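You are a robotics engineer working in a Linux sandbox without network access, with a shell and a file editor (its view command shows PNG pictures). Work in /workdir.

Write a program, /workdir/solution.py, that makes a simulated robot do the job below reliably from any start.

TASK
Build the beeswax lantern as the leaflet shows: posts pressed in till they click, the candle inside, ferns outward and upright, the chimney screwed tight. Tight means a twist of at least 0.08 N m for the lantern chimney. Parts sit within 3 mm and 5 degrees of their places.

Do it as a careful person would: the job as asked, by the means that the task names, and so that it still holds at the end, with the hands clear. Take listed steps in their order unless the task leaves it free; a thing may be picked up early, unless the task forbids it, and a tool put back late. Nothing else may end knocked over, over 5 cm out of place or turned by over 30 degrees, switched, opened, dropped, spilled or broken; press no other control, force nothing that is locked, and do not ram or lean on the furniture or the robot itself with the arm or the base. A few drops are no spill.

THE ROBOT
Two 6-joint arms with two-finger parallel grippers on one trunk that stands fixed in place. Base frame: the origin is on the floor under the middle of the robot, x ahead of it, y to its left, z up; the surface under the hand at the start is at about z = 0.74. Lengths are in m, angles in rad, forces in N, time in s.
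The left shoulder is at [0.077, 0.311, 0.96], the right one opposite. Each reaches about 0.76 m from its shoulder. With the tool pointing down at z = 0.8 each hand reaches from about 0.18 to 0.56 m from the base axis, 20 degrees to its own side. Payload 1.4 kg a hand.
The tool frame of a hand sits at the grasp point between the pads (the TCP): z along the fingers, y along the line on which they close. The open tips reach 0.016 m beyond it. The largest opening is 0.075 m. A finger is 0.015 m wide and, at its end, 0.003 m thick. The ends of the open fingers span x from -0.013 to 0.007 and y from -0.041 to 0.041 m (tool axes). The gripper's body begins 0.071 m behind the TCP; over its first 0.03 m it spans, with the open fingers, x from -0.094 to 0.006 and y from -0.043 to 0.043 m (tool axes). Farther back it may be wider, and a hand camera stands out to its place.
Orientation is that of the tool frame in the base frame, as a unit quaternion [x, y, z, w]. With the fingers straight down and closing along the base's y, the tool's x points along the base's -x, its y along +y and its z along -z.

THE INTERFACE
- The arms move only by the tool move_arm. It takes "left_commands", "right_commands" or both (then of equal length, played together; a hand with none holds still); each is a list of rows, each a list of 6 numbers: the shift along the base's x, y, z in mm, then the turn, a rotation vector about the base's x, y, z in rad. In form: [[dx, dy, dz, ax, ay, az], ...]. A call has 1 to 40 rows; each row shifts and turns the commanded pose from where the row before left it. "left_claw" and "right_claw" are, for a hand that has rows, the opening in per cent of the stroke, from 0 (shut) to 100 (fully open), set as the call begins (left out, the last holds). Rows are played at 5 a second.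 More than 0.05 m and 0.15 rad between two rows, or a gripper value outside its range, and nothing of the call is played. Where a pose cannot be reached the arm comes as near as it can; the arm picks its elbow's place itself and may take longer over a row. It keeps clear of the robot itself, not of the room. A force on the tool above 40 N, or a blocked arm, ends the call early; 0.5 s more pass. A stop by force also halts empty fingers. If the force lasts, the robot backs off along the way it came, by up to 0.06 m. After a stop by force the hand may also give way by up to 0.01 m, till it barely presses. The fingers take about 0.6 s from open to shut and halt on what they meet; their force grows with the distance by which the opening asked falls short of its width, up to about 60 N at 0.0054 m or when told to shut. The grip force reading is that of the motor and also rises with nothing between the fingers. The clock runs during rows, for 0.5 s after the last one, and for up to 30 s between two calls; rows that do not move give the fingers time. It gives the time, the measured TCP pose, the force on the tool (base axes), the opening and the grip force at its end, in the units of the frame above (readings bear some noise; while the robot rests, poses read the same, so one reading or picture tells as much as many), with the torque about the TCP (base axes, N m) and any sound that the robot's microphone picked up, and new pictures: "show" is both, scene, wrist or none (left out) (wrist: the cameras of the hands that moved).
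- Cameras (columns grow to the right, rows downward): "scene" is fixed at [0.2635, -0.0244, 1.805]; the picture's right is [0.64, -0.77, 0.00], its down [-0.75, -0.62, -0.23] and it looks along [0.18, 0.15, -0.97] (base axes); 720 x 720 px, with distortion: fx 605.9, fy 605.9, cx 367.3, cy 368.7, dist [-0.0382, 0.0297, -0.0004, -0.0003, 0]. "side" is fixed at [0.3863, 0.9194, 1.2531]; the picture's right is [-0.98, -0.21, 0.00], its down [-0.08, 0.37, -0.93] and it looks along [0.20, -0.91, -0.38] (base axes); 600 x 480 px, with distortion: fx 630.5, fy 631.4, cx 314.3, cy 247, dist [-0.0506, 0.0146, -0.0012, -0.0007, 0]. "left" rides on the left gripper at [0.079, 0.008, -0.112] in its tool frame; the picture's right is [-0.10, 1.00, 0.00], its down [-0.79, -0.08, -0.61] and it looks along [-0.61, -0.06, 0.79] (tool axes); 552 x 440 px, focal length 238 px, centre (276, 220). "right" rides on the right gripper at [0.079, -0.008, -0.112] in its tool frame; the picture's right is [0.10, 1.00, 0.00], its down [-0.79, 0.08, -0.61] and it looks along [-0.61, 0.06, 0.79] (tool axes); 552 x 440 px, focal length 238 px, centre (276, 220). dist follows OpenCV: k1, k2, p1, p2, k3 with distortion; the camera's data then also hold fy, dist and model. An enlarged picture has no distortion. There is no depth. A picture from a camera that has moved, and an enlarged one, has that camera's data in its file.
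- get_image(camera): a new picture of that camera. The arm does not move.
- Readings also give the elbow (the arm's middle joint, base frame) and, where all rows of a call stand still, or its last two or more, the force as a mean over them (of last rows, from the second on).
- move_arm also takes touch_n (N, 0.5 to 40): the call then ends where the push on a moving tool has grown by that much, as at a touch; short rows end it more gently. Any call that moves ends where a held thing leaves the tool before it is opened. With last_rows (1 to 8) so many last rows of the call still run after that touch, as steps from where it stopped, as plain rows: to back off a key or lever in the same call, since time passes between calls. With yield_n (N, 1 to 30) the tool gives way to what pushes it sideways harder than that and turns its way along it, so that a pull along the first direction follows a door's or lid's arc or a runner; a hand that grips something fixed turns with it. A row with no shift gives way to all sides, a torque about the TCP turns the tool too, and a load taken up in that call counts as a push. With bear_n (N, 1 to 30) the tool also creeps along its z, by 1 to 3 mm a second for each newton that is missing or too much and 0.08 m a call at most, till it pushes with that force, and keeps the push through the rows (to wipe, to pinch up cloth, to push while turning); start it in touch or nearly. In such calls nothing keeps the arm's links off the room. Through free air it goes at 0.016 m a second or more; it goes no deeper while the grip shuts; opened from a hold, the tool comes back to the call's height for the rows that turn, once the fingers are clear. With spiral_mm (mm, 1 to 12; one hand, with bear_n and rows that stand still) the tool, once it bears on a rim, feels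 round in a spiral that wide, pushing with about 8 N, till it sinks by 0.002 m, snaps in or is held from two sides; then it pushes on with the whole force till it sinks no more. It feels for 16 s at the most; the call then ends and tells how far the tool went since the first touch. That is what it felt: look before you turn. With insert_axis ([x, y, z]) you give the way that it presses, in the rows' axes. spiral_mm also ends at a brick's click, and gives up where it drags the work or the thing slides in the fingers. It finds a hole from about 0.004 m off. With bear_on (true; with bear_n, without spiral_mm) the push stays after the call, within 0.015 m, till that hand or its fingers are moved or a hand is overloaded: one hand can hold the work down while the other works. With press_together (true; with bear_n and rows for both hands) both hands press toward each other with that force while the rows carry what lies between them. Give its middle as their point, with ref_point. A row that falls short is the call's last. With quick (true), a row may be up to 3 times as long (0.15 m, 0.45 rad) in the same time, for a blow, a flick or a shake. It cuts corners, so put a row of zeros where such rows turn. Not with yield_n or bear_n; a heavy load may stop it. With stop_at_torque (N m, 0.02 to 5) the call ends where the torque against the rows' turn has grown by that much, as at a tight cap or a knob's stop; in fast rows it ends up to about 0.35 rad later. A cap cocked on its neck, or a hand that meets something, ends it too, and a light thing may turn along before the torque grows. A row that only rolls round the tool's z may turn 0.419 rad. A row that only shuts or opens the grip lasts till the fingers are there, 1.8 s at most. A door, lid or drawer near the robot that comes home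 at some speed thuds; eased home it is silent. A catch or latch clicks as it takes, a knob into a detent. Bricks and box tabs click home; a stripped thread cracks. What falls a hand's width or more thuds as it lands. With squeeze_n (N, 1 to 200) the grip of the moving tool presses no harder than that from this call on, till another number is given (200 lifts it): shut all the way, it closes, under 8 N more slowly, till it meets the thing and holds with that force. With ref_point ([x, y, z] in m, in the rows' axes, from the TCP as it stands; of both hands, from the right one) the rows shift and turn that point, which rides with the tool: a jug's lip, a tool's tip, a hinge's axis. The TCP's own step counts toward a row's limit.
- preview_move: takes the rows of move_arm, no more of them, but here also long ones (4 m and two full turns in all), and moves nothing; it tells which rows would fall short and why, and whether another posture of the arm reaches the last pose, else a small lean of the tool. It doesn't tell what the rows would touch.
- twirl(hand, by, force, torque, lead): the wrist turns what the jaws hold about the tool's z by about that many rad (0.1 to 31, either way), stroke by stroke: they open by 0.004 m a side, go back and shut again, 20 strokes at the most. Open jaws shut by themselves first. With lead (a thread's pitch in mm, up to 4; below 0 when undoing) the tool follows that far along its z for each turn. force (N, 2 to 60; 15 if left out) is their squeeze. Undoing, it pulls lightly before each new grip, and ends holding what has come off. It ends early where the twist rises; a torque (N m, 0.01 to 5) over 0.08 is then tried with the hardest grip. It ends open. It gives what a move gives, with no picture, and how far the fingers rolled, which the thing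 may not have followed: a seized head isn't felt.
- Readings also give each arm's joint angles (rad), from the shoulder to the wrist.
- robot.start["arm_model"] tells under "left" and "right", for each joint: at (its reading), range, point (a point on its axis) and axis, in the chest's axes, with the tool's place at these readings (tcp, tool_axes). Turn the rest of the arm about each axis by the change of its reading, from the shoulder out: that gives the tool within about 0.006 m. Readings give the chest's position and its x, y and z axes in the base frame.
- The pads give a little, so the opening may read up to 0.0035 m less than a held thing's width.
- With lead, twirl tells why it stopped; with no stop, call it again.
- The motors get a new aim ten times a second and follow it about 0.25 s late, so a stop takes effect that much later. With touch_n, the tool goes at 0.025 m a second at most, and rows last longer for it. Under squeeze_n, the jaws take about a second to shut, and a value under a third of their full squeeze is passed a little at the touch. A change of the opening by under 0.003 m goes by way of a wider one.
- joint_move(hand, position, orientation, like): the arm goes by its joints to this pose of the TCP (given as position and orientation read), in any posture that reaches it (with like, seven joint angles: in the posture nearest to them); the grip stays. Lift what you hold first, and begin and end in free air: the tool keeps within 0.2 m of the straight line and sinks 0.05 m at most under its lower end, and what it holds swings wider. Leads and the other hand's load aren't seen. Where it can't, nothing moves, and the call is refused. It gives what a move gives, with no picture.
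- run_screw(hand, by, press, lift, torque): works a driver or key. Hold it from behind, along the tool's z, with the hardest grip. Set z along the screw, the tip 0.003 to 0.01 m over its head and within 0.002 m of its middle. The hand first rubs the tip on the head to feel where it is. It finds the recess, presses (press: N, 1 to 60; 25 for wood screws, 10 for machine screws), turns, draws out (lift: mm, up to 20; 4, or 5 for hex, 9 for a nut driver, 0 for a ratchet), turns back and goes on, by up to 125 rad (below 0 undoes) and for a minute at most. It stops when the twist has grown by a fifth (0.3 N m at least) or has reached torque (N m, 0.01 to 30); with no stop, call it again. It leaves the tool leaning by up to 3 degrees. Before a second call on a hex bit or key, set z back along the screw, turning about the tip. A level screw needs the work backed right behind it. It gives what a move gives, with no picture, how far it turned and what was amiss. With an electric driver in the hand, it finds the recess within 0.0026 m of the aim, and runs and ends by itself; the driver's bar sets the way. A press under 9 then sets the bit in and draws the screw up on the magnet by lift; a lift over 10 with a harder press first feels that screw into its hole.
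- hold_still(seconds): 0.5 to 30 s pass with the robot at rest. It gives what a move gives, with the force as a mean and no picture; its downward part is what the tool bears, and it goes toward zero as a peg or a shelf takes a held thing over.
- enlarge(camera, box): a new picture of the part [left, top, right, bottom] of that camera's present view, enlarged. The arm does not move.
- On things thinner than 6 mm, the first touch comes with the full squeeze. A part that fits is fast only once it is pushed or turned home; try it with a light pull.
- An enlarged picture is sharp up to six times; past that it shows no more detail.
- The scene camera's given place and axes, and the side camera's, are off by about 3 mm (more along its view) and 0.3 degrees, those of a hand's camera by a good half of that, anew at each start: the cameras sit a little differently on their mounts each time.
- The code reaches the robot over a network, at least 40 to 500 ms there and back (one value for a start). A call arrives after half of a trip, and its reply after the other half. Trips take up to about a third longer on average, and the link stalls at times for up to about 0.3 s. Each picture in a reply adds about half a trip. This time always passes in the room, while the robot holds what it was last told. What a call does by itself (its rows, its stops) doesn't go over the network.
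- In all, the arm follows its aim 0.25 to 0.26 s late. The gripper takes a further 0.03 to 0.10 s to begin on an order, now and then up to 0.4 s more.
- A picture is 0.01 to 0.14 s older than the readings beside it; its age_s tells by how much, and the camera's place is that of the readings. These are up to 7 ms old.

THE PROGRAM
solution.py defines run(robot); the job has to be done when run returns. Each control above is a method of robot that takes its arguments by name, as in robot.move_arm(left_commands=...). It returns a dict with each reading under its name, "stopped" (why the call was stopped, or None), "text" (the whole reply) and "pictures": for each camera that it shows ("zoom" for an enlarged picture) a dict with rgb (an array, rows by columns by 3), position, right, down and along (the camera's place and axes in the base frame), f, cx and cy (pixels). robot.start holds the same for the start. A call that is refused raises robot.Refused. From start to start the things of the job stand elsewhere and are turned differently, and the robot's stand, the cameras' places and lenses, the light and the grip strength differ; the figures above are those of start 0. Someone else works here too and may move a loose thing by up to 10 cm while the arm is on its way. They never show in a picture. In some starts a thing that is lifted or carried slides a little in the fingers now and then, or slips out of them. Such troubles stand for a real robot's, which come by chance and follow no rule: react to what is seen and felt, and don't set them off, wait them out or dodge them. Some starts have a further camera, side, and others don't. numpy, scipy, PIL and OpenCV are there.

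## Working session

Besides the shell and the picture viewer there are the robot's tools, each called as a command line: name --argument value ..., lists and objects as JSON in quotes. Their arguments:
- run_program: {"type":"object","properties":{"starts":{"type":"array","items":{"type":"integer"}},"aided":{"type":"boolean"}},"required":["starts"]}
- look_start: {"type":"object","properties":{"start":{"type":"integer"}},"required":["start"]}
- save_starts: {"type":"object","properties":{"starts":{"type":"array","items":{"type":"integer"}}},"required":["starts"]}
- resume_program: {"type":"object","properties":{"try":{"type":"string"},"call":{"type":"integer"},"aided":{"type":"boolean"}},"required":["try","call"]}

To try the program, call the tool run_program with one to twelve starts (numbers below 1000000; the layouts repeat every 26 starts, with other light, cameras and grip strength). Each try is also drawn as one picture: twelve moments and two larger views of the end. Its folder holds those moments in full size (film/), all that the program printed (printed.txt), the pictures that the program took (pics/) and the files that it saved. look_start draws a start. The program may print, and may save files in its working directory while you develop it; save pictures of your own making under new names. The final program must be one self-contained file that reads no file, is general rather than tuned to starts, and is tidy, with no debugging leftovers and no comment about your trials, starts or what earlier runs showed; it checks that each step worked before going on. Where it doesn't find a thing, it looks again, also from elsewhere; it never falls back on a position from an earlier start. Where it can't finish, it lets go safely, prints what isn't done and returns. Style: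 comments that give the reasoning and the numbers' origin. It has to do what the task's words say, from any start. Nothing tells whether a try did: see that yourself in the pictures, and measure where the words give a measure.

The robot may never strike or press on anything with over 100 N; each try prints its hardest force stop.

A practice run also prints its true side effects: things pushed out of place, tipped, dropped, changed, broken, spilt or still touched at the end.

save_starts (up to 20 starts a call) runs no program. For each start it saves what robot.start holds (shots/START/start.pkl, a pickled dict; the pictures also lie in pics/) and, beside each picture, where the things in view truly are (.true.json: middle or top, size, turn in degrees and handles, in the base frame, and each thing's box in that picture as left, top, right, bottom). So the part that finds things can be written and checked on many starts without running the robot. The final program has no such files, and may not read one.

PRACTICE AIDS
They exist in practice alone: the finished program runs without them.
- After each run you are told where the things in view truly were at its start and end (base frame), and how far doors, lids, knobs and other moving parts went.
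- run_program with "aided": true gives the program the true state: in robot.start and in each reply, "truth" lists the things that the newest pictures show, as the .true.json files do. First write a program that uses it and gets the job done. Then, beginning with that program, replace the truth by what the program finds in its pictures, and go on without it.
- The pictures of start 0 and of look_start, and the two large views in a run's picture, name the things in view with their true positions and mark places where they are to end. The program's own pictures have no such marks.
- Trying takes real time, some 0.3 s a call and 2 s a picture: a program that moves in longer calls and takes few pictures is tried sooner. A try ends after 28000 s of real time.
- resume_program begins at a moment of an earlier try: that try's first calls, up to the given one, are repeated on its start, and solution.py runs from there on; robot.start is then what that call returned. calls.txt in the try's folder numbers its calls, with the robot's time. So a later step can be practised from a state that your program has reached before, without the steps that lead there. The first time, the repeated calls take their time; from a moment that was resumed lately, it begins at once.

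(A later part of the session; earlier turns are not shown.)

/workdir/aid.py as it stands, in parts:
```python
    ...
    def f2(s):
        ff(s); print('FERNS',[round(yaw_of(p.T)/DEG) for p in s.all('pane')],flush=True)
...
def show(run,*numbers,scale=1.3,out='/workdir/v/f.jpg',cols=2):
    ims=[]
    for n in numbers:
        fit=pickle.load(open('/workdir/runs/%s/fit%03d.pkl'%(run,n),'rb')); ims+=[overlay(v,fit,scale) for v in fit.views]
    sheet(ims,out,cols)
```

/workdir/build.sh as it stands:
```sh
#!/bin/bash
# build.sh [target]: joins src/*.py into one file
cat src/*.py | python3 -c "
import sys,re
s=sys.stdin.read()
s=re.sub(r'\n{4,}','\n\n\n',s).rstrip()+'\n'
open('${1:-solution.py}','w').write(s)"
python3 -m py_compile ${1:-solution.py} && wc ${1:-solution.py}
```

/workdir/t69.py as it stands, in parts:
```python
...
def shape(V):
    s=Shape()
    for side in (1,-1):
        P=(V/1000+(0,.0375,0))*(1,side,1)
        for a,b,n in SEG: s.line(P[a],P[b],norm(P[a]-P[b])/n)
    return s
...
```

run_program --starts '[33,38,40,29,41,49,27,28,31,32,34,20]'

```text
start 33: the program ran to its end; ended at 293 s after 162 calls; force stops 0; side effects: none; picture: runs/048_start33/film.png
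truly, at the start (base frame, m): lantern base middle [0.407, -0.05, 0.753], turned -140.0 degrees; votive candle middle [0.489, -0.485, 0.765], turned 82.0 degrees; beeswax pane middle [0.415, -0.369, 0.8], turned -92.0 degrees; beeswax pane middle [0.455, -0.37, 0.8], turned -92.0 degrees; beeswax pane middle [0.495, -0.372, 0.8], turned -92.0 degrees; beeswax pane middle [0.535, -0.374, 0.8], turned -92.0 degrees; lantern roof middle [0.585, 0.275, 0.755], turned -83.0 degrees; lantern post middle [0.386, 0.283, 0.814], turned -105.0 degrees; lantern post middle [0.374, 0.237, 0.814], turned -105.0 degrees; lantern post middle [0.361, 0.19, 0.814], turned -105.0 degrees; lantern post middle [0.349, 0.144, 0.814], turned -105.0 degrees; lantern chimney middle [0.394, -0.198, 0.762], turned 166.0 degrees; post holder middle [0.367, 0.213, 0.75], turned -105.0 degrees; pane holder middle [0.475, -0.371, 0.753], turned -92.0 degrees; roof rest middle [0.515, 0.231, 0.746], turned -58.0 degrees; leaflet middle [0.686, -0.08, 0.873], turned -99.0 degrees
truly, at the end (base frame, m): lantern base middle [0.314, -0.046, 0.753], turned -174.0 degrees; votive candle middle [0.489, -0.485, 0.765], turned 82.0 degrees; beeswax pane middle [0.415, -0.369, 0.8], turned -92.0 degrees; beeswax pane middle [0.455, -0.37, 0.8], turned -92.0 degrees; beeswax pane middle [0.495, -0.372, 0.8], turned -92.0 degrees; beeswax pane middle [0.535, -0.374, 0.8], turned -92.0 degrees; lantern roof middle [0.585, 0.275, 0.755], turned -83.0 degrees; lantern post middle [0.371, -0.092, 0.82], turned -174.0 degrees; lantern post middle [0.373, 0.237, 0.814], turned -105.0 degrees; lantern post middle [0.361, 0.19, 0.814], turned -105.0 degrees; lantern post middle [0.348, 0.144, 0.814], turned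 -105.0 degrees; lantern chimney middle [0.394, -0.198, 0.762], turned 166.0 degrees; pane holder middle [0.475, -0.371, 0.753], turned -92.0 degrees; post holder middle [0.367, 0.214, 0.75], turned -105.0 degrees; roof rest middle [0.515, 0.231, 0.746], turned -58.0 degrees
ALL DONE 156

start 38: the program ran to its end; ended at 793 s after 351 calls; force stops 0; side effects: none; picture: runs/048_start38/film.png
truly, at the start (base frame, m): lantern base middle [0.408, -0.083, 0.753], turned -29.0 degrees; votive candle middle [0.58, -0.238, 0.765], turned 155.0 degrees; beeswax pane middle [0.444, -0.376, 0.8], turned -116.0 degrees; beeswax pane middle [0.48, -0.393, 0.8], turned -116.0 degrees; beeswax pane middle [0.516, -0.41, 0.8], turned -116.0 degrees; beeswax pane middle [0.552, -0.428, 0.8], turned -116.0 degrees; lantern roof middle [0.669, 0.356, 0.754], turned 74.0 degrees; lantern post middle [0.406, 0.253, 0.814], turned -96.0 degrees; lantern post middle [0.4, 0.205, 0.814], turned -96.0 degrees; lantern post middle [0.395, 0.157, 0.814], turned -96.0 degrees; lantern post middle [0.39, 0.11, 0.814], turned -96.0 degrees; lantern chimney middle [0.592, -0.123, 0.762], turned -157.0 degrees; pane holder middle [0.498, -0.402, 0.753], turned -116.0 degrees; post holder middle [0.398, 0.181, 0.75], turned -96.0 degrees
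truly, at the end (base frame, m): lantern base middle [0.284, 0.001, 0.753], turned 1.0 degrees; votive candle middle [0.58, -0.238, 0.765], turned 155.0 degrees; beeswax pane middle [0.444, -0.376, 0.8], turned -116.0 degrees; beeswax pane middle [0.48, -0.393, 0.8], turned -116.0 degrees; beeswax pane middle [0.516, -0.41, 0.8], turned -116.0 degrees; beeswax pane middle [0.552, -0.428, 0.8], turned -116.0 degrees; lantern roof middle [0.669, 0.356, 0.754], turned 74.0 degrees; lantern post middle [0.454, -0.036, 0.749], turned 152.0 degrees; lantern post middle [0.4, 0.205, 0.814], turned -96.0 degrees; lantern post middle [0.395, 0.158, 0.814], turned -96.0 degrees; lantern post middle [0.39, 0.11, 0.814], turned -96.0 degrees; lantern chimney middle [0.592, -0.123, 0.762], turned -157.0 degrees; pane holder middle [0.498, -0.402, 0.753], turned -116.0 degrees; post holder middle [0.398, 0.181, 0.75], turned -96.0 degrees
GAVE UP mount_post the base is not where it was

start 40: the program ran to its end; ended at 215 s after 100 calls; force stops 0; side effects: none; picture: runs/048_start40/film.png
truly, at the start (base frame, m): lantern base middle [0.559, -0.164, 0.753], turned 161.0 degrees; votive candle middle [0.475, -0.006, 0.765], turned -8.0 degrees; beeswax pane middle [0.389, -0.362, 0.8], turned -78.0 degrees; beeswax pane middle [0.428, -0.353, 0.8], turned -78.0 degrees; beeswax pane middle [0.467, -0.345, 0.8], turned -78.0 degrees; beeswax pane middle [0.506, -0.336, 0.8], turned -78.0 degrees; lantern roof middle [0.693, 0.33, 0.756], turned 108.0 degrees; lantern post middle [0.409, 0.323, 0.814], turned -91.0 degrees; lantern post middle [0.408, 0.275, 0.814], turned -91.0 degrees; lantern post middle [0.407, 0.227, 0.814], turned -91.0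 degrees; lantern post middle [0.406, 0.179, 0.814], turned -91.0 degrees; lantern chimney middle [0.533, 0.147, 0.762], turned 152.0 degrees; post holder middle [0.408, 0.251, 0.75], turned -91.0 degrees; pane holder middle [0.448, -0.349, 0.753], turned -78.0 degrees; roof rest middle [0.631, 0.322, 0.746], turned -125.0 degrees
truly, at the end (base frame, m): lantern base middle [0.308, -0.052, 0.753], turned -178.0 degrees; votive candle middle [0.475, -0.006, 0.765], turned -8.0 degrees; beeswax pane middle [0.389, -0.362, 0.8], turned -78.0 degrees; beeswax pane middle [0.428, -0.353, 0.8], turned -78.0 degrees; beeswax pane middle [0.467, -0.345, 0.8], turned -78.0 degrees; beeswax pane middle [0.506, -0.336, 0.8], turned -78.0 degrees; lantern roof middle [0.693, 0.33, 0.756], turned 108.0 degrees; lantern post middle [0.496, 0.499, 0.806], turned -65.0 degrees; lantern post middle [0.408, 0.275, 0.814], turned -91.0 degrees; lantern post middle [0.407, 0.227, 0.814], turned -91.0 degrees; lantern post middle [0.406, 0.179, 0.814], turned -91.0 degrees; lantern chimney middle [0.533, 0.147, 0.762], turned 152.0 degrees; pane holder middle [0.448, -0.349, 0.753], turned -78.0 degrees; post holder middle [0.407, 0.251, 0.75], turned -91.0 degrees
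GAVE UP mount_post induced

start 29: the program ran to its end; ended at 639 s after 332 calls; force stops 0; side effects: none; picture: runs/048_start29/film.png
truly, at the start (base frame, m): lantern base middle [0.477, 0.062, 0.753], turned -127.0 degrees; votive candle middle [0.671, -0.281, 0.765], turned 153.0 degrees; beeswax pane middle [0.377, -0.24, 0.8], turned -103.0 degrees; beeswax pane middle [0.416, -0.249, 0.8], turned -103.0 degrees; beeswax pane middle [0.455, -0.258, 0.8], turned -103.0 degrees; beeswax pane middle [0.494, -0.266, 0.8], turned -103.0 degrees; lantern roof middle [0.544, 0.489, 0.746], turned -166.0 degrees; lantern post middle [0.364, 0.372, 0.814], turned -89.0 degrees; lantern post middle [0.365, 0.324, 0.814], turned -89.0 degrees; lantern post middle [0.365, 0.276, 0.814], turned -89.0 degrees; lantern post middle [0.366, 0.228, 0.814], turned -89.0 degrees; lantern chimney middle [0.57, 0.248, 0.762], turned -116.0 degrees; pane holder middle [0.435, -0.253, 0.753], turned -103.0 degrees; post holder middle [0.365, 0.3, 0.75], turned -89.0 degrees
truly, at the end (base frame, m): lantern base middle [0.308, -0.103, 0.753], turned -84.0 degrees; votive candle middle [0.671, -0.281, 0.765], turned 153.0 degrees; beeswax pane middle [0.377, -0.24, 0.8], turned -103.0 degrees; beeswax pane middle [0.416, -0.249, 0.8], turned -103.0 degrees; beeswax pane middle [0.455, -0.258, 0.8], turned -103.0 degrees; beeswax pane middle [0.494, -0.266, 0.8], turned -103.0 degrees; lantern roof middle [0.544, 0.489, 0.746], turned -166.0 degrees; lantern post middle [0.358, -0.079, 0.775], turned -14.0 degrees; lantern post middle [0.364, 0.323, 0.814], turned -89.0 degrees; lantern post middle [0.365, 0.275, 0.814], turned -89.0 degrees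; lantern post middle [0.366, 0.227, 0.814], turned -89.0 degrees; lantern chimney middle [0.57, 0.248, 0.762], turned -116.0 degrees; post holder middle [0.364, 0.299, 0.75], turned -89.0 degrees; pane holder middle [0.435, -0.253, 0.753], turned -103.0 degrees
GAVE UP mount_post the post is not where it was

start 41: the program ran to its end; ended at 338 s after 162 calls; force stops 0; side effects: none; picture: runs/048_start41/film.png
truly, at the start (base frame, m): lantern base middle [0.475, 0.046, 0.753], turned -95.0 degrees; votive candle middle [0.635, -0.167, 0.765], turned 87.0 degrees; beeswax pane middle [0.385, -0.269, 0.8], turned -96.0 degrees; beeswax pane middle [0.425, -0.273, 0.8], turned -96.0 degrees; beeswax pane middle [0.465, -0.277, 0.8], turned -96.0 degrees; beeswax pane middle [0.505, -0.281, 0.8], turned -96.0 degrees; lantern roof middle [0.56, 0.427, 0.757], turned -48.0 degrees; lantern post middle [0.342, 0.398, 0.814], turned -68.0 degrees; lantern post middle [0.361, 0.353, 0.814], turned -68.0 degrees; lantern post middle [0.379, 0.309, 0.814], turned -68.0 degrees; lantern post middle [0.397, 0.264, 0.814], turned -68.0 degrees; lantern chimney middle [0.306, 0.102, 0.762], turned 15.0 degrees; post holder middle [0.37, 0.331, 0.75], turned -68.0 degrees; pane holder middle [0.445, -0.275, 0.753], turned -96.0 degrees; roof rest middle [0.562, 0.371, 0.746], turned -82.0 degrees
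truly, at the end (base frame, m): lantern base middle [0.305, -0.054, 0.753], turned -90.0 degrees; votive candle middle [0.635, -0.167, 0.765], turned 87.0 degrees; beeswax pane middle [0.385, -0.269, 0.8], turned -96.0 degrees; beeswax pane middle [0.425, -0.273, 0.8], turned -96.0 degrees; beeswax pane middle [0.465, -0.277, 0.8], turned -96.0 degrees; beeswax pane middle [0.505, -0.281, 0.8], turned -96.0 degrees; lantern roof middle [0.56, 0.427, 0.757], turned -48.0 degrees; lantern post middle [0.357, -0.106, 0.82], turned 179.0 degrees; lantern post middle [0.36, 0.353, 0.814], turned -67.0 degrees; lantern post middle [0.379, 0.309, 0.814], turned -67.0 degrees; lantern post middle [0.397, 0.264, 0.814], turned -67.0 degrees; lantern chimney middle [0.306, 0.102, 0.762], turned 15.0 degrees; post holder middle [0.369, 0.331, 0.75], turned -67.0 degrees; pane holder middle [0.445, -0.275, 0.753], turned -96.0 degrees; roof rest middle [0.562, 0.371, 0.746], turned -82.0 degrees
ALL DONE 156

start 49: the program ran to its end; ended at 414 s after 222 calls; force stops 0; side effects: none; picture: runs/048_start49/film.png
truly, at the start (base frame, m): lantern base middle [0.448, 0.025, 0.753], turned 69.0 degrees; votive candle middle [0.555, -0.112, 0.765], turned -155.0 degrees; beeswax pane middle [0.396, -0.318, 0.8], turned -61.0 degrees; beeswax pane middle [0.431, -0.299, 0.8], turned -61.0 degrees; beeswax pane middle [0.466, -0.279, 0.8], turned -61.0 degrees; beeswax pane middle [0.501, -0.26, 0.8], turned -61.0 degrees; lantern roof middle [0.545, 0.272, 0.753], turned -76.0 degrees; lantern post middle [0.351, 0.36, 0.814], turned -85.0 degrees; lantern post middle [0.355, 0.312, 0.814], turned -85.0 degrees; lantern post middle [0.359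, 0.264, 0.814], turned -85.0 degrees; lantern post middle [0.363, 0.216, 0.814], turned -85.0 degrees; lantern chimney middle [0.348, 0.438, 0.762], turned 138.0 degrees; post holder middle [0.357, 0.288, 0.75], turned -85.0 degrees; pane holder middle [0.448, -0.289, 0.753], turned -61.0 degrees; roof rest middle [0.558, 0.375, 0.746], turned -85.0 degrees
truly, at the end (base frame, m): lantern base middle [0.302, -0.045, 0.753], turned 89.0 degrees; votive candle middle [0.555, -0.112, 0.765], turned -155.0 degrees; beeswax pane middle [0.396, -0.318, 0.8], turned -61.0 degrees; beeswax pane middle [0.431, -0.299, 0.8], turned -61.0 degrees; beeswax pane middle [0.466, -0.279, 0.8], turned -61.0 degrees; beeswax pane middle [0.501, -0.26, 0.8], turned -61.0 degrees; lantern roof middle [0.545, 0.272, 0.753], turned -76.0 degrees; lantern post middle [0.355, 0.006, 0.82], turned 179.0 degrees; lantern post middle [0.354, 0.312, 0.814], turned -85.0 degrees; lantern post middle [0.358, 0.264, 0.814], turned -85.0 degrees; lantern post middle [0.362, 0.216, 0.814], turned -85.0 degrees; lantern chimney middle [0.348, 0.438, 0.762], turned 138.0 degrees; post holder middle [0.356, 0.288, 0.75], turned -85.0 degrees; pane holder middle [0.448, -0.289, 0.753], turned -61.0 degrees; roof rest middle [0.558, 0.375, 0.746], turned -85.0 degrees
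ALL DONE 217

start 27: the program ran to its end; ended at 252 s after 146 calls; force stops 0; side effects: none; picture: runs/048_start27/film.png
truly, at the start (base frame, m): lantern base middle [0.563, 0.1, 0.753], turned 158.0 degrees; votive candle middle [0.594, -0.047, 0.765], turned -65.0 degrees; beeswax pane middle [0.4, -0.25, 0.8], turned -74.0 degrees; beeswax pane middle [0.438, -0.239, 0.8], turned -74.0 degrees; beeswax pane middle [0.476, -0.228, 0.8], turned -74.0 degrees; beeswax pane middle [0.515, -0.216, 0.8], turned -74.0 degrees; lantern roof middle [0.734, 0.375, 0.746], turned 162.0 degrees; lantern post middle [0.409, 0.43, 0.814], turned -78.0 degrees; lantern post middle [0.419, 0.383, 0.814], turned -78.0 degrees; lantern post middle [0.429, 0.336, 0.814], turned -78.0 degrees; lantern post middle [0.439, 0.289, 0.814], turned -78.0 degrees; lantern chimney middle [0.361, 0.114, 0.762], turned -94.0 degrees; post holder middle [0.424, 0.36, 0.75], turned -78.0 degrees; pane holder middle [0.457, -0.233, 0.753], turned -74.0 degrees; roof rest middle [0.603, 0.405, 0.746], turned -90.0 degrees
truly, at the end (base frame, m): lantern base middle [0.299, -0.05, 0.753], turned -179.0 degrees; votive candle middle [0.299, -0.05, 0.785], turned -54.0 degrees; beeswax pane middle [0.4, -0.25, 0.8], turned -74.0 degrees; beeswax pane middle [0.438, -0.239, 0.8], turned -74.0 degrees; beeswax pane middle [0.476, -0.228, 0.8], turned -74.0 degrees; beeswax pane middle [0.515, -0.216, 0.8], turned -74.0 degrees; lantern roof middle [0.734, 0.375, 0.746], turned 162.0 degrees; lantern post middle [0.409, 0.43, 0.814], turned -78.0 degrees; lantern post middle [0.419, 0.383, 0.814], turned -78.0 degrees; lantern post middle [0.429, 0.336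, 0.814], turned -78.0 degrees; lantern post middle [0.439, 0.289, 0.814], turned -78.0 degrees; lantern chimney middle [0.361, 0.114, 0.762], turned -94.0 degrees; post holder middle [0.424, 0.36, 0.75], turned -78.0 degrees; pane holder middle [0.457, -0.233, 0.753], turned -74.0 degrees
ALL DONE 141

start 28: the program ran to its end; ended at 204 s after 113 calls; force stops 0; side effects: none; picture: runs/048_start28/film.png
truly, at the start (base frame, m): lantern base middle [0.327, -0.08, 0.753], turned -58.0 degrees; votive candle middle [0.585, -0.04, 0.765], turned 6.0 degrees; beeswax pane middle [0.466, -0.296, 0.8], turned -107.0 degrees; beeswax pane middle [0.504, -0.307, 0.8], turned -107.0 degrees; beeswax pane middle [0.542, -0.318, 0.8], turned -107.0 degrees; beeswax pane middle [0.581, -0.33, 0.8], turned -107.0 degrees; lantern roof middle [0.573, 0.241, 0.758], turned -80.0 degrees; lantern post middle [0.387, 0.284, 0.814], turned -113.0 degrees; lantern post middle [0.368, 0.24, 0.814], turned -113.0 degrees; lantern post middle [0.35, 0.195, 0.814], turned -113.0 degrees; lantern post middle [0.331, 0.151, 0.814], turned -113.0 degrees; lantern chimney middle [0.555, -0.172, 0.762], turned 159.0 degrees; post holder middle [0.359, 0.218, 0.75], turned -113.0 degrees; roof rest middle [0.553, 0.255, 0.746], turned -90.0 degrees; pane holder middle [0.523, -0.313, 0.753], turned -107.0 degrees
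truly, at the end (base frame, m): lantern base middle [0.306, -0.053, 0.753], turned -85.0 degrees; votive candle middle [0.305, -0.053, 0.785], turned 41.0 degrees; beeswax pane middle [0.466, -0.296, 0.8], turned -107.0 degrees; beeswax pane middle [0.504, -0.307, 0.8], turned -107.0 degrees; beeswax pane middle [0.542, -0.318, 0.8], turned -107.0 degrees; beeswax pane middle [0.581, -0.33, 0.8], turned -107.0 degrees; lantern roof middle [0.573, 0.241, 0.758], turned -80.0 degrees; lantern post middle [0.387, 0.284, 0.814], turned -113.0 degrees; lantern post middle [0.368, 0.24, 0.814], turned -113.0 degrees; lantern post middle [0.35, 0.195, 0.814], turned -113.0 degrees; lantern post middle [0.331, 0.151, 0.814], turned -113.0 degrees; lantern chimney middle [0.555, -0.172, 0.762], turned 159.0 degrees; post holder middle [0.359, 0.218, 0.75], turned -113.0 degrees; pane holder middle [0.523, -0.313, 0.753], turned -107.0 degrees
ALL DONE 108

start 31: the program ran to its end; ended at 205 s after 118 calls; force stops 0; side effects: none; picture: runs/048_start31/film.png
truly, at the start (base frame, m): lantern base middle [0.538, 0.111, 0.753], turned -88.0 degrees; votive candle middle [0.561, -0.049, 0.765], turned -158.0 degrees; beeswax pane middle [0.504, -0.27, 0.8], turned -112.0 degrees; beeswax pane middle [0.541, -0.285, 0.8], turned -112.0 degrees; beeswax pane middle [0.578, -0.3, 0.8], turned -112.0 degrees; beeswax pane middle [0.615, -0.315, 0.8], turned -112.0 degrees; lantern roof middle [0.664, 0.38, 0.754], turned -46.0 degrees; lantern post middle [0.348, 0.25, 0.814], turned -112.0 degrees; lantern post middle [0.33, 0.205, 0.814], turned -112.0 degrees; lantern post middle [0.312, 0.161, 0.814], turned -112.0 degrees; lantern post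 middle [0.293, 0.116, 0.814], turned -112.0 degrees; lantern chimney middle [0.417, 0.495, 0.762], turned 32.0 degrees; post holder middle [0.321, 0.183, 0.75], turned -112.0 degrees; roof rest middle [0.553, 0.355, 0.746], turned -90.0 degrees; pane holder middle [0.559, -0.292, 0.753], turned -112.0 degrees
truly, at the end (base frame, m): lantern base middle [0.313, -0.049, 0.753], turned -91.0 degrees; votive candle middle [0.313, -0.05, 0.785], turned -133.0 degrees; beeswax pane middle [0.504, -0.27, 0.8], turned -112.0 degrees; beeswax pane middle [0.541, -0.285, 0.8], turned -112.0 degrees; beeswax pane middle [0.578, -0.3, 0.8], turned -112.0 degrees; beeswax pane middle [0.615, -0.315, 0.8], turned -112.0 degrees; lantern roof middle [0.664, 0.38, 0.754], turned -46.0 degrees; lantern post middle [0.348, 0.25, 0.814], turned -112.0 degrees; lantern post middle [0.33, 0.205, 0.814], turned -112.0 degrees; lantern post middle [0.312, 0.161, 0.814], turned -112.0 degrees; lantern post middle [0.293, 0.116, 0.814], turned -112.0 degrees; lantern chimney middle [0.417, 0.495, 0.762], turned 32.0 degrees; post holder middle [0.321, 0.183, 0.75], turned -112.0 degrees; roof rest middle [0.553, 0.355, 0.746], turned -90.0 degrees; pane holder middle [0.559, -0.292, 0.753], turned -112.0 degrees
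ALL DONE 113

start 32: the program ran to its end; ended at 573 s after 295 calls; force stops 0; side effects: none; picture: runs/048_start32/film.png
truly, at the start (base frame, m): lantern base middle [0.455, -0.004, 0.753], turned 76.0 degrees; votive candle middle [0.484, -0.188, 0.765], turned 7.0 degrees; beeswax pane middle [0.417, -0.401, 0.8], turned -79.0 degrees; beeswax pane middle [0.456, -0.393, 0.8], turned -79.0 degrees; beeswax pane middle [0.496, -0.386, 0.8], turned -79.0 degrees; beeswax pane middle [0.535, -0.378, 0.8], turned -79.0 degrees; lantern roof middle [0.75, 0.218, 0.746], turned -156.0 degrees; lantern post middle [0.449, 0.261, 0.814], turned -69.0 degrees; lantern post middle [0.466, 0.216, 0.814], turned -69.0 degrees; lantern post middle [0.483, 0.171, 0.814], turned -69.0 degrees; lantern post middle [0.5, 0.126, 0.814], turned -69.0 degrees; lantern chimney middle [0.591, -0.146, 0.762], turned -62.0 degrees; pane holder middle [0.476, -0.389, 0.753], turned -79.0 degrees; post holder middle [0.475, 0.194, 0.75], turned -69.0 degrees
truly, at the end (base frame, m): lantern base middle [0.317, -0.036, 0.753], turned 88.0 degrees; votive candle middle [0.461, -0.169, 0.762], turned -20.0 degrees; beeswax pane middle [0.417, -0.401, 0.8], turned -79.0 degrees; beeswax pane middle [0.456, -0.393, 0.8], turned -79.0 degrees; beeswax pane middle [0.496, -0.386, 0.8], turned -79.0 degrees; beeswax pane middle [0.535, -0.378, 0.8], turned -79.0 degrees; lantern roof middle [0.75, 0.218, 0.746], turned -156.0 degrees; lantern post middle [0.449, 0.261, 0.814], turned -69.0 degrees; lantern post middle [0.466, 0.216, 0.814], turned -69.0 degrees; lantern post middle [0.483, 0.171, 0.814], turned -69.0 degrees; lantern post middle [0.5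, 0.126, 0.814], turned -69.0 degrees; lantern chimney middle [0.591, -0.146, 0.762], turned -62.0 degrees; pane holder middle [0.476, -0.389, 0.753], turned -79.0 degrees; post holder middle [0.475, 0.194, 0.75], turned -69.0 degrees
GAVE UP mount_candle the candle is not where it was

start 34: the program ran to its end; ended at 310 s after 185 calls; force stops 0; side effects: none; picture: runs/048_start34/film.png
truly, at the start (base frame, m): lantern base middle [0.467, -0.053, 0.753], turned -2.0 degrees; votive candle middle [0.641, -0.199, 0.765], turned 143.0 degrees; beeswax pane middle [0.337, -0.333, 0.8], turned -72.0 degrees; beeswax pane middle [0.375, -0.32, 0.8], turned -72.0 degrees; beeswax pane middle [0.413, -0.307, 0.8], turned -72.0 degrees; beeswax pane middle [0.45, -0.295, 0.8], turned -72.0 degrees; lantern roof middle [0.722, 0.289, 0.756], turned -148.0 degrees; lantern post middle [0.498, 0.284, 0.814], turned -120.0 degrees; lantern post middle [0.475, 0.243, 0.814], turned -120.0 degrees; lantern post middle [0.451, 0.201, 0.814], turned -120.0 degrees; lantern post middle [0.427, 0.159, 0.814], turned -120.0 degrees; lantern chimney middle [0.487, 0.444, 0.762], turned -97.0 degrees; pane holder middle [0.394, -0.314, 0.753], turned -72.0 degrees; post holder middle [0.463, 0.222, 0.75], turned -120.0 degrees
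truly, at the end (base frame, m): lantern base middle [0.312, -0.052, 0.753], turned 1.0 degrees; votive candle middle [0.312, -0.052, 0.785], turned 22.0 degrees; beeswax pane middle [0.337, -0.333, 0.8], turned -72.0 degrees; beeswax pane middle [0.375, -0.32, 0.8], turned -72.0 degrees; beeswax pane middle [0.413, -0.307, 0.8], turned -72.0 degrees; beeswax pane middle [0.45, -0.295, 0.8], turned -72.0 degrees; lantern roof middle [0.722, 0.289, 0.756], turned -148.0 degrees; lantern post middle [0.498, 0.284, 0.814], turned -120.0 degrees; lantern post middle [0.475, 0.243, 0.814], turned -120.0 degrees; lantern post middle [0.451, 0.201, 0.814], turned -120.0 degrees; lantern post middle [0.427, 0.159, 0.814], turned -120.0 degrees; lantern chimney middle [0.487, 0.444, 0.762], turned -97.0 degrees; pane holder middle [0.394, -0.314, 0.753], turned -72.0 degrees; post holder middle [0.463, 0.222, 0.75], turned -120.0 degrees
ALL DONE 180

start 20: the program ran to its end; ended at 792 s after 508 calls; force stops 1, the hardest at 40 N; side effects: none; picture: runs/048_start20/film.png
truly, at the start (base frame, m): lantern base middle [0.605, 0.09, 0.753], turned -75.0 degrees; votive candle middle [0.478, -0.046, 0.765], turned 82.0 degrees; beeswax pane middle [0.436, -0.229, 0.8], turned -71.0 degrees; beeswax pane middle [0.474, -0.217, 0.8], turned -71.0 degrees; beeswax pane middle [0.512, -0.204, 0.8], turned -71.0 degrees; beeswax pane middle [0.549, -0.191, 0.8], turned -71.0 degrees; lantern roof middle [0.674, 0.324, 0.754], turned 0.0 degrees; lantern post middle [0.475, 0.381, 0.814], turned -81.0 degrees; lantern post middle [0.483, 0.334, 0.814], turned -81.0 degrees; lantern post middle [0.49, 0.287, 0.814], turned -81.0 degrees; lantern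 post middle [0.498, 0.239, 0.814], turned -81.0 degrees; lantern chimney middle [0.754, 0.063, 0.762], turned 41.0 degrees; pane holder middle [0.493, -0.21, 0.753], turned -71.0 degrees; post holder middle [0.486, 0.31, 0.75], turned -81.0 degrees
truly, at the end (base frame, m): lantern base middle [0.402, -0.006, 0.753], turned -103.0 degrees; votive candle middle [0.386, -0.098, 0.762], turned 77.0 degrees; beeswax pane middle [0.428, -0.184, 0.8], turned -72.0 degrees; beeswax pane middle [0.475, -0.21, 0.8], turned -72.0 degrees; beeswax pane middle [0.515, -0.202, 0.8], turned -72.0 degrees; beeswax pane middle [0.553, -0.189, 0.8], turned -72.0 degrees; lantern roof middle [0.674, 0.324, 0.754], turned 0.0 degrees; lantern post middle [0.475, 0.381, 0.814], turned -81.0 degrees; lantern post middle [0.483, 0.334, 0.814], turned -81.0 degrees; lantern post middle [0.49, 0.287, 0.814], turned -81.0 degrees; lantern post middle [0.498, 0.239, 0.814], turned -81.0 degrees; lantern chimney middle [0.754, 0.063, 0.762], turned 41.0 degrees; post holder middle [0.486, 0.31, 0.75], turned -81.0 degrees; pane holder middle [0.496, -0.208, 0.753], turned -72.0 degrees
GAVE UP mount_candle the fingers do not get round the candle
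```

```bash
cd /workdir; ./build.sh; for s in 38 29 49 27 28 31 32 34 20; do echo "== $s"; awk '/INDUCED|slipped/{f=1} f' runs/048_start$s/out.txt | grep -n "TROUBLE\|> confirm\|> take\|> set_aside\|> drag\|INDUCED\|> find_fallen" | sed 's/: */:/' | awk -F: '{k=$0; sub(/^[0-9]*:/,"",k); if(k!=p)print; p=k}' | cut -c1-90 | head -22; done
```

```text
  2501  15448 125204 solution.py
== 38
1:INDUCED DROP [365. -42. 790.]
4:!! TROUBLE the post slipped out of the fingers
41:> find_fallen(post) #76
60:> confirm(post) #79
83:> drag(base,.,[ 335 -135  740]) #85
109:> drag(base,.,[ 335 -165  740]) #106
138:> take(right,post,grip(tilt 13)) #126
146:!! TROUBLE the post is not where it was
166:> find_fallen(post) #133
194:> confirm(post) #134
214:> confirm(post) #138
237:> confirm(post) #143
280:> confirm(post) #152
305:> confirm(post) #159
380:> confirm(post) #171
408:> confirm(post) #182
438:!! TROUBLE the post is not to be found where the hands can take it
456:> find_fallen(post) #196
484:> confirm(post) #197
504:> confirm(post) #201
530:> confirm(post) #206
542:> confirm(post) #210
== 29
1:INDUCED DROP [359.  45. 787.]
4:!! TROUBLE the post slipped out of the fingers
41:> find_fallen(post) #80
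71:> confirm(post) #83
86:> drag(base,.,[ 290 -135  740]) #89
117:> take(left,post,grip(tilt 70)) #112
127:!! TROUBLE the post is not where it was
148:> find_fallen(post) #121
180:> confirm(post) #122
195:> drag(base,.,[290  15 740]) #128
226:> drag(base,.,[290  15 740]) #150
257:> take(right,post,grip(tilt -50)) #170
267:!! TROUBLE the post is not where it was
287:> find_fallen(post) #179
315:> confirm(post) #180
330:> drag(base,.,[ 305 -105  740]) #186
358:> drag(base,.,[ 290 -105  740]) #207
389:> take(left,post,grip(tilt 70)) #228
399:!! TROUBLE the post is not where it was
419:> find_fallen(post) #237
451:> confirm(post) #238
466:> drag(base,.,[290  30 740]) #244
== 49
1:INDUCED DROP [353.  22. 788.]
4:!! TROUBLE the post slipped out of the fingers
41:> find_fallen(post) #88
73:> confirm(post) #91
96:> drag(base,.,[ 350 -165  740]) #97
126:> drag(base,.,[320 -90 740]) #121
157:> take(right,post,grip(tilt 13)) #139
165:!! TROUBLE the post is not where it was
185:> find_fallen(post) #146
213:> confirm(post) #147
228:> drag(base,.,[305 -45 740]) #153
255:> take(right,post,grip(tilt 70)) #173
== 27
1:INDUCED DROP [511. -47. 801.]
4:!! TROUBLE the candle slipped out of the fingers
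22:> take(right,candle,grip(tilt 18)) #100
== 28
1:INDUCED DROP [492.  -5. 796.]
4:!! TROUBLE the candle slipped out of the fingers
22:> take(right,candle,grip(tilt 18)) #71
== 31
1:INDUCED DROP [457. -91. 805.]
4:!! TROUBLE the candle slipped out of the fingers
23:> take(right,candle,grip(tilt 18)) #74
== 32
1:INDUCED DROP [ 458. -125.  795.]
4:!! TROUBLE the candle slipped out of the fingers
54:> take(right,candle,grip(tilt 18)) #92
62:!! TROUBLE the candle is not where it was
116:> take(right,candle,grip(tilt 18)) #124
124:!! TROUBLE the candle is not where it was
176:> find_fallen(candle) #158
209:> confirm(candle) #159
226:> set_aside(candle,.) #165
227:> take(left,candle,grip(tilt 56)) #165
265:!! TROUBLE the fingers do not get round the candle
287:> set_aside(candle,.) #225
288:> take(left,candle,grip(tilt 56)) #225
324:!! TROUBLE the fingers do not get round the candle
348:> set_aside(candle,.) #284
349:> take(left,candle,grip(tilt 56)) #284
361:!! TROUBLE the candle is not where it was
== 34
1:INDUCED DROP [ 514. -154.  805.]
4:!! TROUBLE the candle slipped out of the fingers
52:> find_fallen(candle) #101
71:> confirm(candle) #102
88:> set_aside(candle,.) #108
89:> take(right,candle,grip(tilt 110)) #108
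112:> take(left,candle,grip(tilt -50)) #132
== 20
1:INDUCED DROP [ 480. -262.  798.]
4:!! TROUBLE the candle slipped out of the fingers
50:> find_fallen(candle) #140
82:> confirm(candle) #141
94:> confirm(candle) #145
111:> set_aside(candle,.) #151
112:> take(right,candle,grip(tilt 110)) #151
123:!! TROUBLE the candle is not where it was
160:> set_aside(candle,.) #172
161:> take(right,candle,grip(tilt 110)) #172
201:!! TROUBLE the fingers do not get round the candle
226:> set_aside(candle,.) #249
227:> take(right,candle,grip(tilt 110)) #249
265:!! TROUBLE the fingers do not get round the candle
312:> set_aside(candle,.) #352
313:> take(right,candle,grip(tilt 110)) #352
348:!! TROUBLE the fingers do not get round the candle
395:> set_aside(candle,.) #426
396:> take(right,candle,grip(tilt 110)) #426
432:!! TROUBLE the fingers do not get round the candle
```

```bash
cd /workdir; awk '/INDUCED|slipped/{f=1} f' runs/048_start32/out.txt | sed -n '209,245p' | cut -c1-190 | sed 's/^ *//'; echo; awk '/INDUCED|slipped/{f=1} f' runs/048_start20/out.txt | sed -n '82,123p;160,180p' | grep -v "> travel\|> vantage\|= True\|> park" | cut -c1-190 | sed 's/^ *//'
```

```text
> confirm(candle) #159
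> face(right,candle) #159
> vantage(right,[ 426 -159  762],.,candle,.,0.6) #159
> travel(right,[495 -71 889]) #159
#160 r claw 0.075 [495.1 -71.9 890.2] lag [ -5 -12   4   1  -4  -9] F [-2.2 -1.7 -0.1] w 0.0746 0.1 
= True
= True
fit 18 locate candle 0.72/178 | hand [0.2, 0.6, -0.0, -0.3, -0.1, 0.4] candle [0.1, -0.5, -2.1, -0.4, 11.5, 0.1]
fit 19 locate candle 0.70/178 | hand [0.2, 0.6, -0.0, -0.3, -0.1, 0.4] candle [0.1, -0.5, -2.1, -0.4, 12.5, 0.1]
fit 20 locate candle 0.79/146 | hand [0.2, 0.5, -0.1, -0.4, -0.0, 0.0] candle [0.6, 0.5, 1.6, 17.0, -37.9, -0.0]
fit 21 locate candle 0.78/146 | hand [0.2, 0.5, -0.1, -0.4, -0.0, 0.0] candle [0.6, 0.5, 1.6, 17.1, -37.9, -0.0]
> look(right,candle) #163
fit 22 locate candle 0.79/146 | candle [0.0, 0.1, 0.4, -0.1, -1.0, -0.0]
= True
> mount_candle() #165
> mount(candle,.,0.006,(0.0006,0.0006,0.0015,0.015,0.015,0.05),(3)) #165
> fetch(candle,.,.,0.086) #165
> set_aside(candle,.) #165
> take(left,candle,grip(tilt 56)) #165
> reach_for(left,candle,grip(tilt 56)) #165
> travel(right,[ 252 -461 1020]) #165
#166 r  [ 251.6 -458.9 1019.8] lag [11  6 -1  3  8  9] F [ 2.3 -1.   1.7] w 0.0746 0.2 
> travel(left,[ 395 -163  830]) #167
#168 l claw 0.059 [ 393.6 -163.3  832.7] lag [ -1 -19   0   7  -6   6] F [-0.5 -0.4  0.6] w 0.059 0.1 
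> look(left,candle) #169
fit 23 locate candle 0.97/129 | hand [-1.8, 1.6, 1.0, -5.0, -4.5, 9.8] candle [-0.4, -0.1, 0.3, -9.0, -3.2, 0.0]
#172 l  [ 416.4 -163.8  804.9] lag [  6 -17   5   8   9   2] F [-1.   1.9  1.5] w 0.059 0.0 
> look(left,candle) #172
fit 24 locate candle 0.95/80 | hand [0.1, -1.0, -1.5, -4.0, -5.1, 6.5] candle [1.6, 0.9, -0.8, -7.4, 4.2, 0.0]
steer True 6 [ -0.9   0.7  -0.4 -10.4 -13.5   4.6]
#181 l  [ 420.1 -166.7  774.2] lag [  4 -21  -7  18  -9  -1] F [-1.6  3.7  2.5] w 0.059 0.0 
#182 l  [ 419.3 -161.8  793.5] lag [  2  27 -14   3  -5   3] F [ 0.9 -2.7 -1.5] w 0.059 0.0 
steer True 4 [ 0.1  0.1  0.1  6.7  2.9 -4. ]
#187 l  [ 419.6 -163.7  775.7] lag [  1 -26  -8  31  -2   9] F [-2.7  7.7  3.1] w 0.0589 0.0 
#188 l  [ 420.  -162.7  795.7] lag [ 1 21 -9  0  1  2] F [ 0.9 -3.8 -2.2] w 0.0591 0.0 
steer True 4 [ 0.9  0.2  0.7 -5.8 17.2 -3.4]
#193 l  [ 420.2 -164.4  775.5] lag [  3 -31   8   3  12   1] F [-2.4  3.7  4.2] w 0.059 0.0 

> confirm(candle) #141
> face(right,candle) #141
#142 r claw 0.075 [ 445.9 -113.8  890. ] lag [ -5 -15  15  -4   5  -3] F [-2.9 -1.3 -0.3] w 0.0752 0.0 
fit 15 locate candle 0.47/168 | hand [0.4, -0.6, -0.0, 0.6, -0.3, -2.4] candle [-1.7, 0.0, -1.4, 44.8, 36.9, 0.0]
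fit 16 locate candle 0.47/168 | hand [0.4, -0.6, -0.0, 0.6, -0.3, -2.4] candle [-1.7, 0.0, -1.4, 44.8, 37.0, 0.0]
fit 17 locate candle 0.54/140 | hand [-0.1, -1.0, 0.0, 0.6, -0.6, -2.2] candle [-0.0, 1.7, 1.4, 47.0, -38.4, 0.0]
fit 18 locate candle 0.54/140 | hand [-0.1, -1.0, 0.0, 0.6, -0.6, -2.2] candle [-0.0, 1.7, 1.4, 47.0, -38.3, 0.0]
= False
> confirm(candle) #145
> face(right,candle) #145
#146 r claw 0.075 [ 314.3 -159.5  888.7] lag [-5  9 -7  3 -7 -5] F [1.5 0.1 0.3] w 0.0752 0.2 
fit 19 locate candle 0.71/178 | hand [0.0, 0.2, 0.2, 0.2, 0.2, 0.7] candle [-0.8, 1.2, 0.5, -18.9, 11.0, -0.0]
fit 20 locate candle 0.71/178 | hand [0.0, 0.2, 0.2, 0.3, 0.2, 0.7] candle [-0.8, 1.2, 0.5, -19.0, 11.0, -0.0]
fit 21 locate candle 0.86/146 | hand [-0.0, 0.4, 0.0, 0.2, -0.0, 1.1] candle [-0.4, -1.8, -0.4, -17.6, -11.4, -0.0]
fit 22 locate candle 0.86/146 | hand [-0.0, 0.4, 0.0, 0.2, -0.0, 1.1] candle [-0.4, -1.8, -0.4, -17.6, -11.4, -0.0]
> look(right,candle) #149
fit 23 locate candle 0.86/146 | candle [-0.0, -0.4, -0.1, -0.8, -0.3, -0.1]
> mount_candle() #151
> mount(candle,.,0.006,(0.0006,0.0006,0.0015,0.015,0.015,0.05),(3)) #151
> fetch(candle,.,.,0.086) #151
> set_aside(candle,.) #151
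> take(right,candle,grip(tilt 110)) #151
> reach_for(right,candle,grip(tilt 110)) #151
#152 r claw 0.059 [ 327.1 -191.1  819.4] lag [  1 -11  -3   9  10   4] F [-1.1  0.2  1.1] w 0.0591 0.0 
> look(right,candle) #153
fit 24 locate candle 0.74/136 | hand [-0.5, -0.8, -2.6, -2.4, 9.6, -6.8] candle [1.2, 0.2, 0.7, 8.0, -6.6, -0.2]
#156 r  [ 336.8 -166.6  805.6] lag [-25 -31  11  23 -54  12] F [-4.2 -8.5  9.1] w 0.0586 0.2 
> look(right,candle) #156
fit 25 locate candle 0.24/130 | hand [0.5, -2.9, -1.8, -4.2, 2.6, -14.7] candle [1.8, 3.8, 0.3, 15.5, -0.8, -0.0]
fit 26 locate candle 0.23/130 | hand [-0.5, -3.4, 0.1, -3.5, 4.9, -10.9] candle [0.1, 3.9, -0.6, 11.8, -3.2, 0.2]
fit 27 locate candle 0.35/126 | hand [2.0, 0.1, -1.1, -2.4, 3.1, -7.7] candle [4.1, 8.6, 0.2, 2.4, -0.0, -35.6]
!! TROUBLE the candle is not where it was
> set_aside(candle,.) #172
> take(right,candle,grip(tilt 110)) #172
> reach_for(right,candle,grip(tilt 110)) #172
#173 l  [ 251.5  461.8 1019.1] lag [ 4  2 -7  3  2 -2] F [-0.2 -0.9  0.9] w 0.0754 0.1 
#175 r claw 0.059 [ 333.2 -183.8  814.2] lag [ 0 -5 -8 16  4 -3] F [ 0.7 -0.3  1.2] w 0.0592 0.1 
> look(right,candle) #176
fit 28 locate candle 0.48/136 | hand [-0.3, -0.9, -0.9, 0.1, 1.2, -1.0] candle [5.2, 7.1, 0.7, -4.5, -57.0, 0.1]
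fit 29 locate candle 0.83/134 | hand [-0.2, -1.2, -1.0, -0.1, 1.5, -1.9] candle [5.6, 9.2, 1.1, 48.8, -52.0, 0.0]
#179 r  [ 345.9 -157.   799.2] lag [-29 -18  18   6 -25   3] F [-4.2 -9.   7.3] w 0.0589 0.1 
> look(right,candle) #179
fit 30 locate candle 0.47/126 | hand [-1.1, -2.6, -0.5, -0.2, 4.9, -2.2] candle [1.4, 3.1, -0.8, 1.7, -6.8, 0.0]
fit 31 locate candle 0.47/126 | hand [-1.1, -2.6, -0.5, -0.2, 5.1, -2.2] candle [1.4, 3.1, -0.8, 1.8, -7.2, 0.0]
fit 32 locate candle 0.83/114 | hand [5.3, -0.1, -2.6, 0.7, 6.8, -1.1] candle [12.2, 6.2, 0.5, -0.4, -1.5, 27.7]
steer False 6 [ 3.8 -2.2 -0.4 -5.5  8.3  9.5]
#188 r  [ 350.5 -139.2  774.6] lag [-22 -32  19 -25 -54  17] F [-5.6 -6.5 10.9] w 0.0587 0.1 
#189 r  [ 348.3 -140.3  792.5] lag [-7 15 -2  5  1 -5] F [ 0.2 -1.2 -2.6] w 0.0591 0.9 
steer False 6 [ 2.  -3.1 -0.5  6.4  1.5 14. ]
#196 r  [ 351.6 -137.6  775. ] lag [-18 -29  16 -35 -36  16] F [-4.1 -6.4 10.7] w 0.0584 0.0 
#197 r  [ 347.8 -140.   794.2] lag [-4  6  6  1 10 -1] F [ 0.  -1.1 -2.3] w 0.0591 0.4 
```

```bash
cd /workdir; python - <<'E'
from aid import *
show('048_start32',24,out='/workdir/v/f1.jpg',scale=1.0); show('048_start20',25,out='/workdir/v/f2.jpg',scale=1.0)
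a,b=cv2.imread('v/f1.jpg'),cv2.imread('v/f2.jpg')
import glob
c=[cv2.imread(sorted(glob.glob('runs/048_start%d/film/*'%s))[k]) for s,k in ((32,7),(20,6))]
w=min(a.shape[1],b.shape[1]); print(a.shape,c[0].shape)
cv2.imwrite('v/b.jpg',np.vstack([a[:,:w],b[:,:w],np.hstack([cv2.resize(x,(w//2,w//2*x.shape[0]//x.shape[1])) for x in c])[:,:w]]))
E
sed -n '/^def gripper_shape/,/^def gripper_skin/p' src/25_parts.py; grep -n "^PALM\|^FINGER" src/*.py | cut -c1-220
```

```text
(440, 1104, 3) (400, 640, 3)
def gripper_shape(opening):
    shape = Shape().include(PALM, np.eye(4))
    shape.solids += [s.moved(shift(y=side * opening / 2)) for side in FINGERS for s in FINGERS[side]]
    shape.bound((-0.094, 0.008), span(0, opening / 2 + 0.025), (-0.071, -0.03))
    return shape.bound((-0.045, 0.008), span(0, opening / 2 + 0.012), (-0.03, FINGER_TIP))


def gripper_skin(opening):
src/25_parts.py:132:FINGER_LEVELS = np.array([(-0.072, -0.092, 0.008, 0.025), (-0.062, -0.092, 0.008, 0.025),
src/25_parts.py:135:FINGER_TIP = 0.016
src/25_parts.py:176:FINGERS = {side: finger_solids(side) for side in (1, -1)}
src/25_parts.py:177:FINGER_SKIN = finger_skin()
src/25_parts.py:179:PALM = palm_shape()
src/25_parts.py:180:PALM_SKIN = PALM.skin(0.016)
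```

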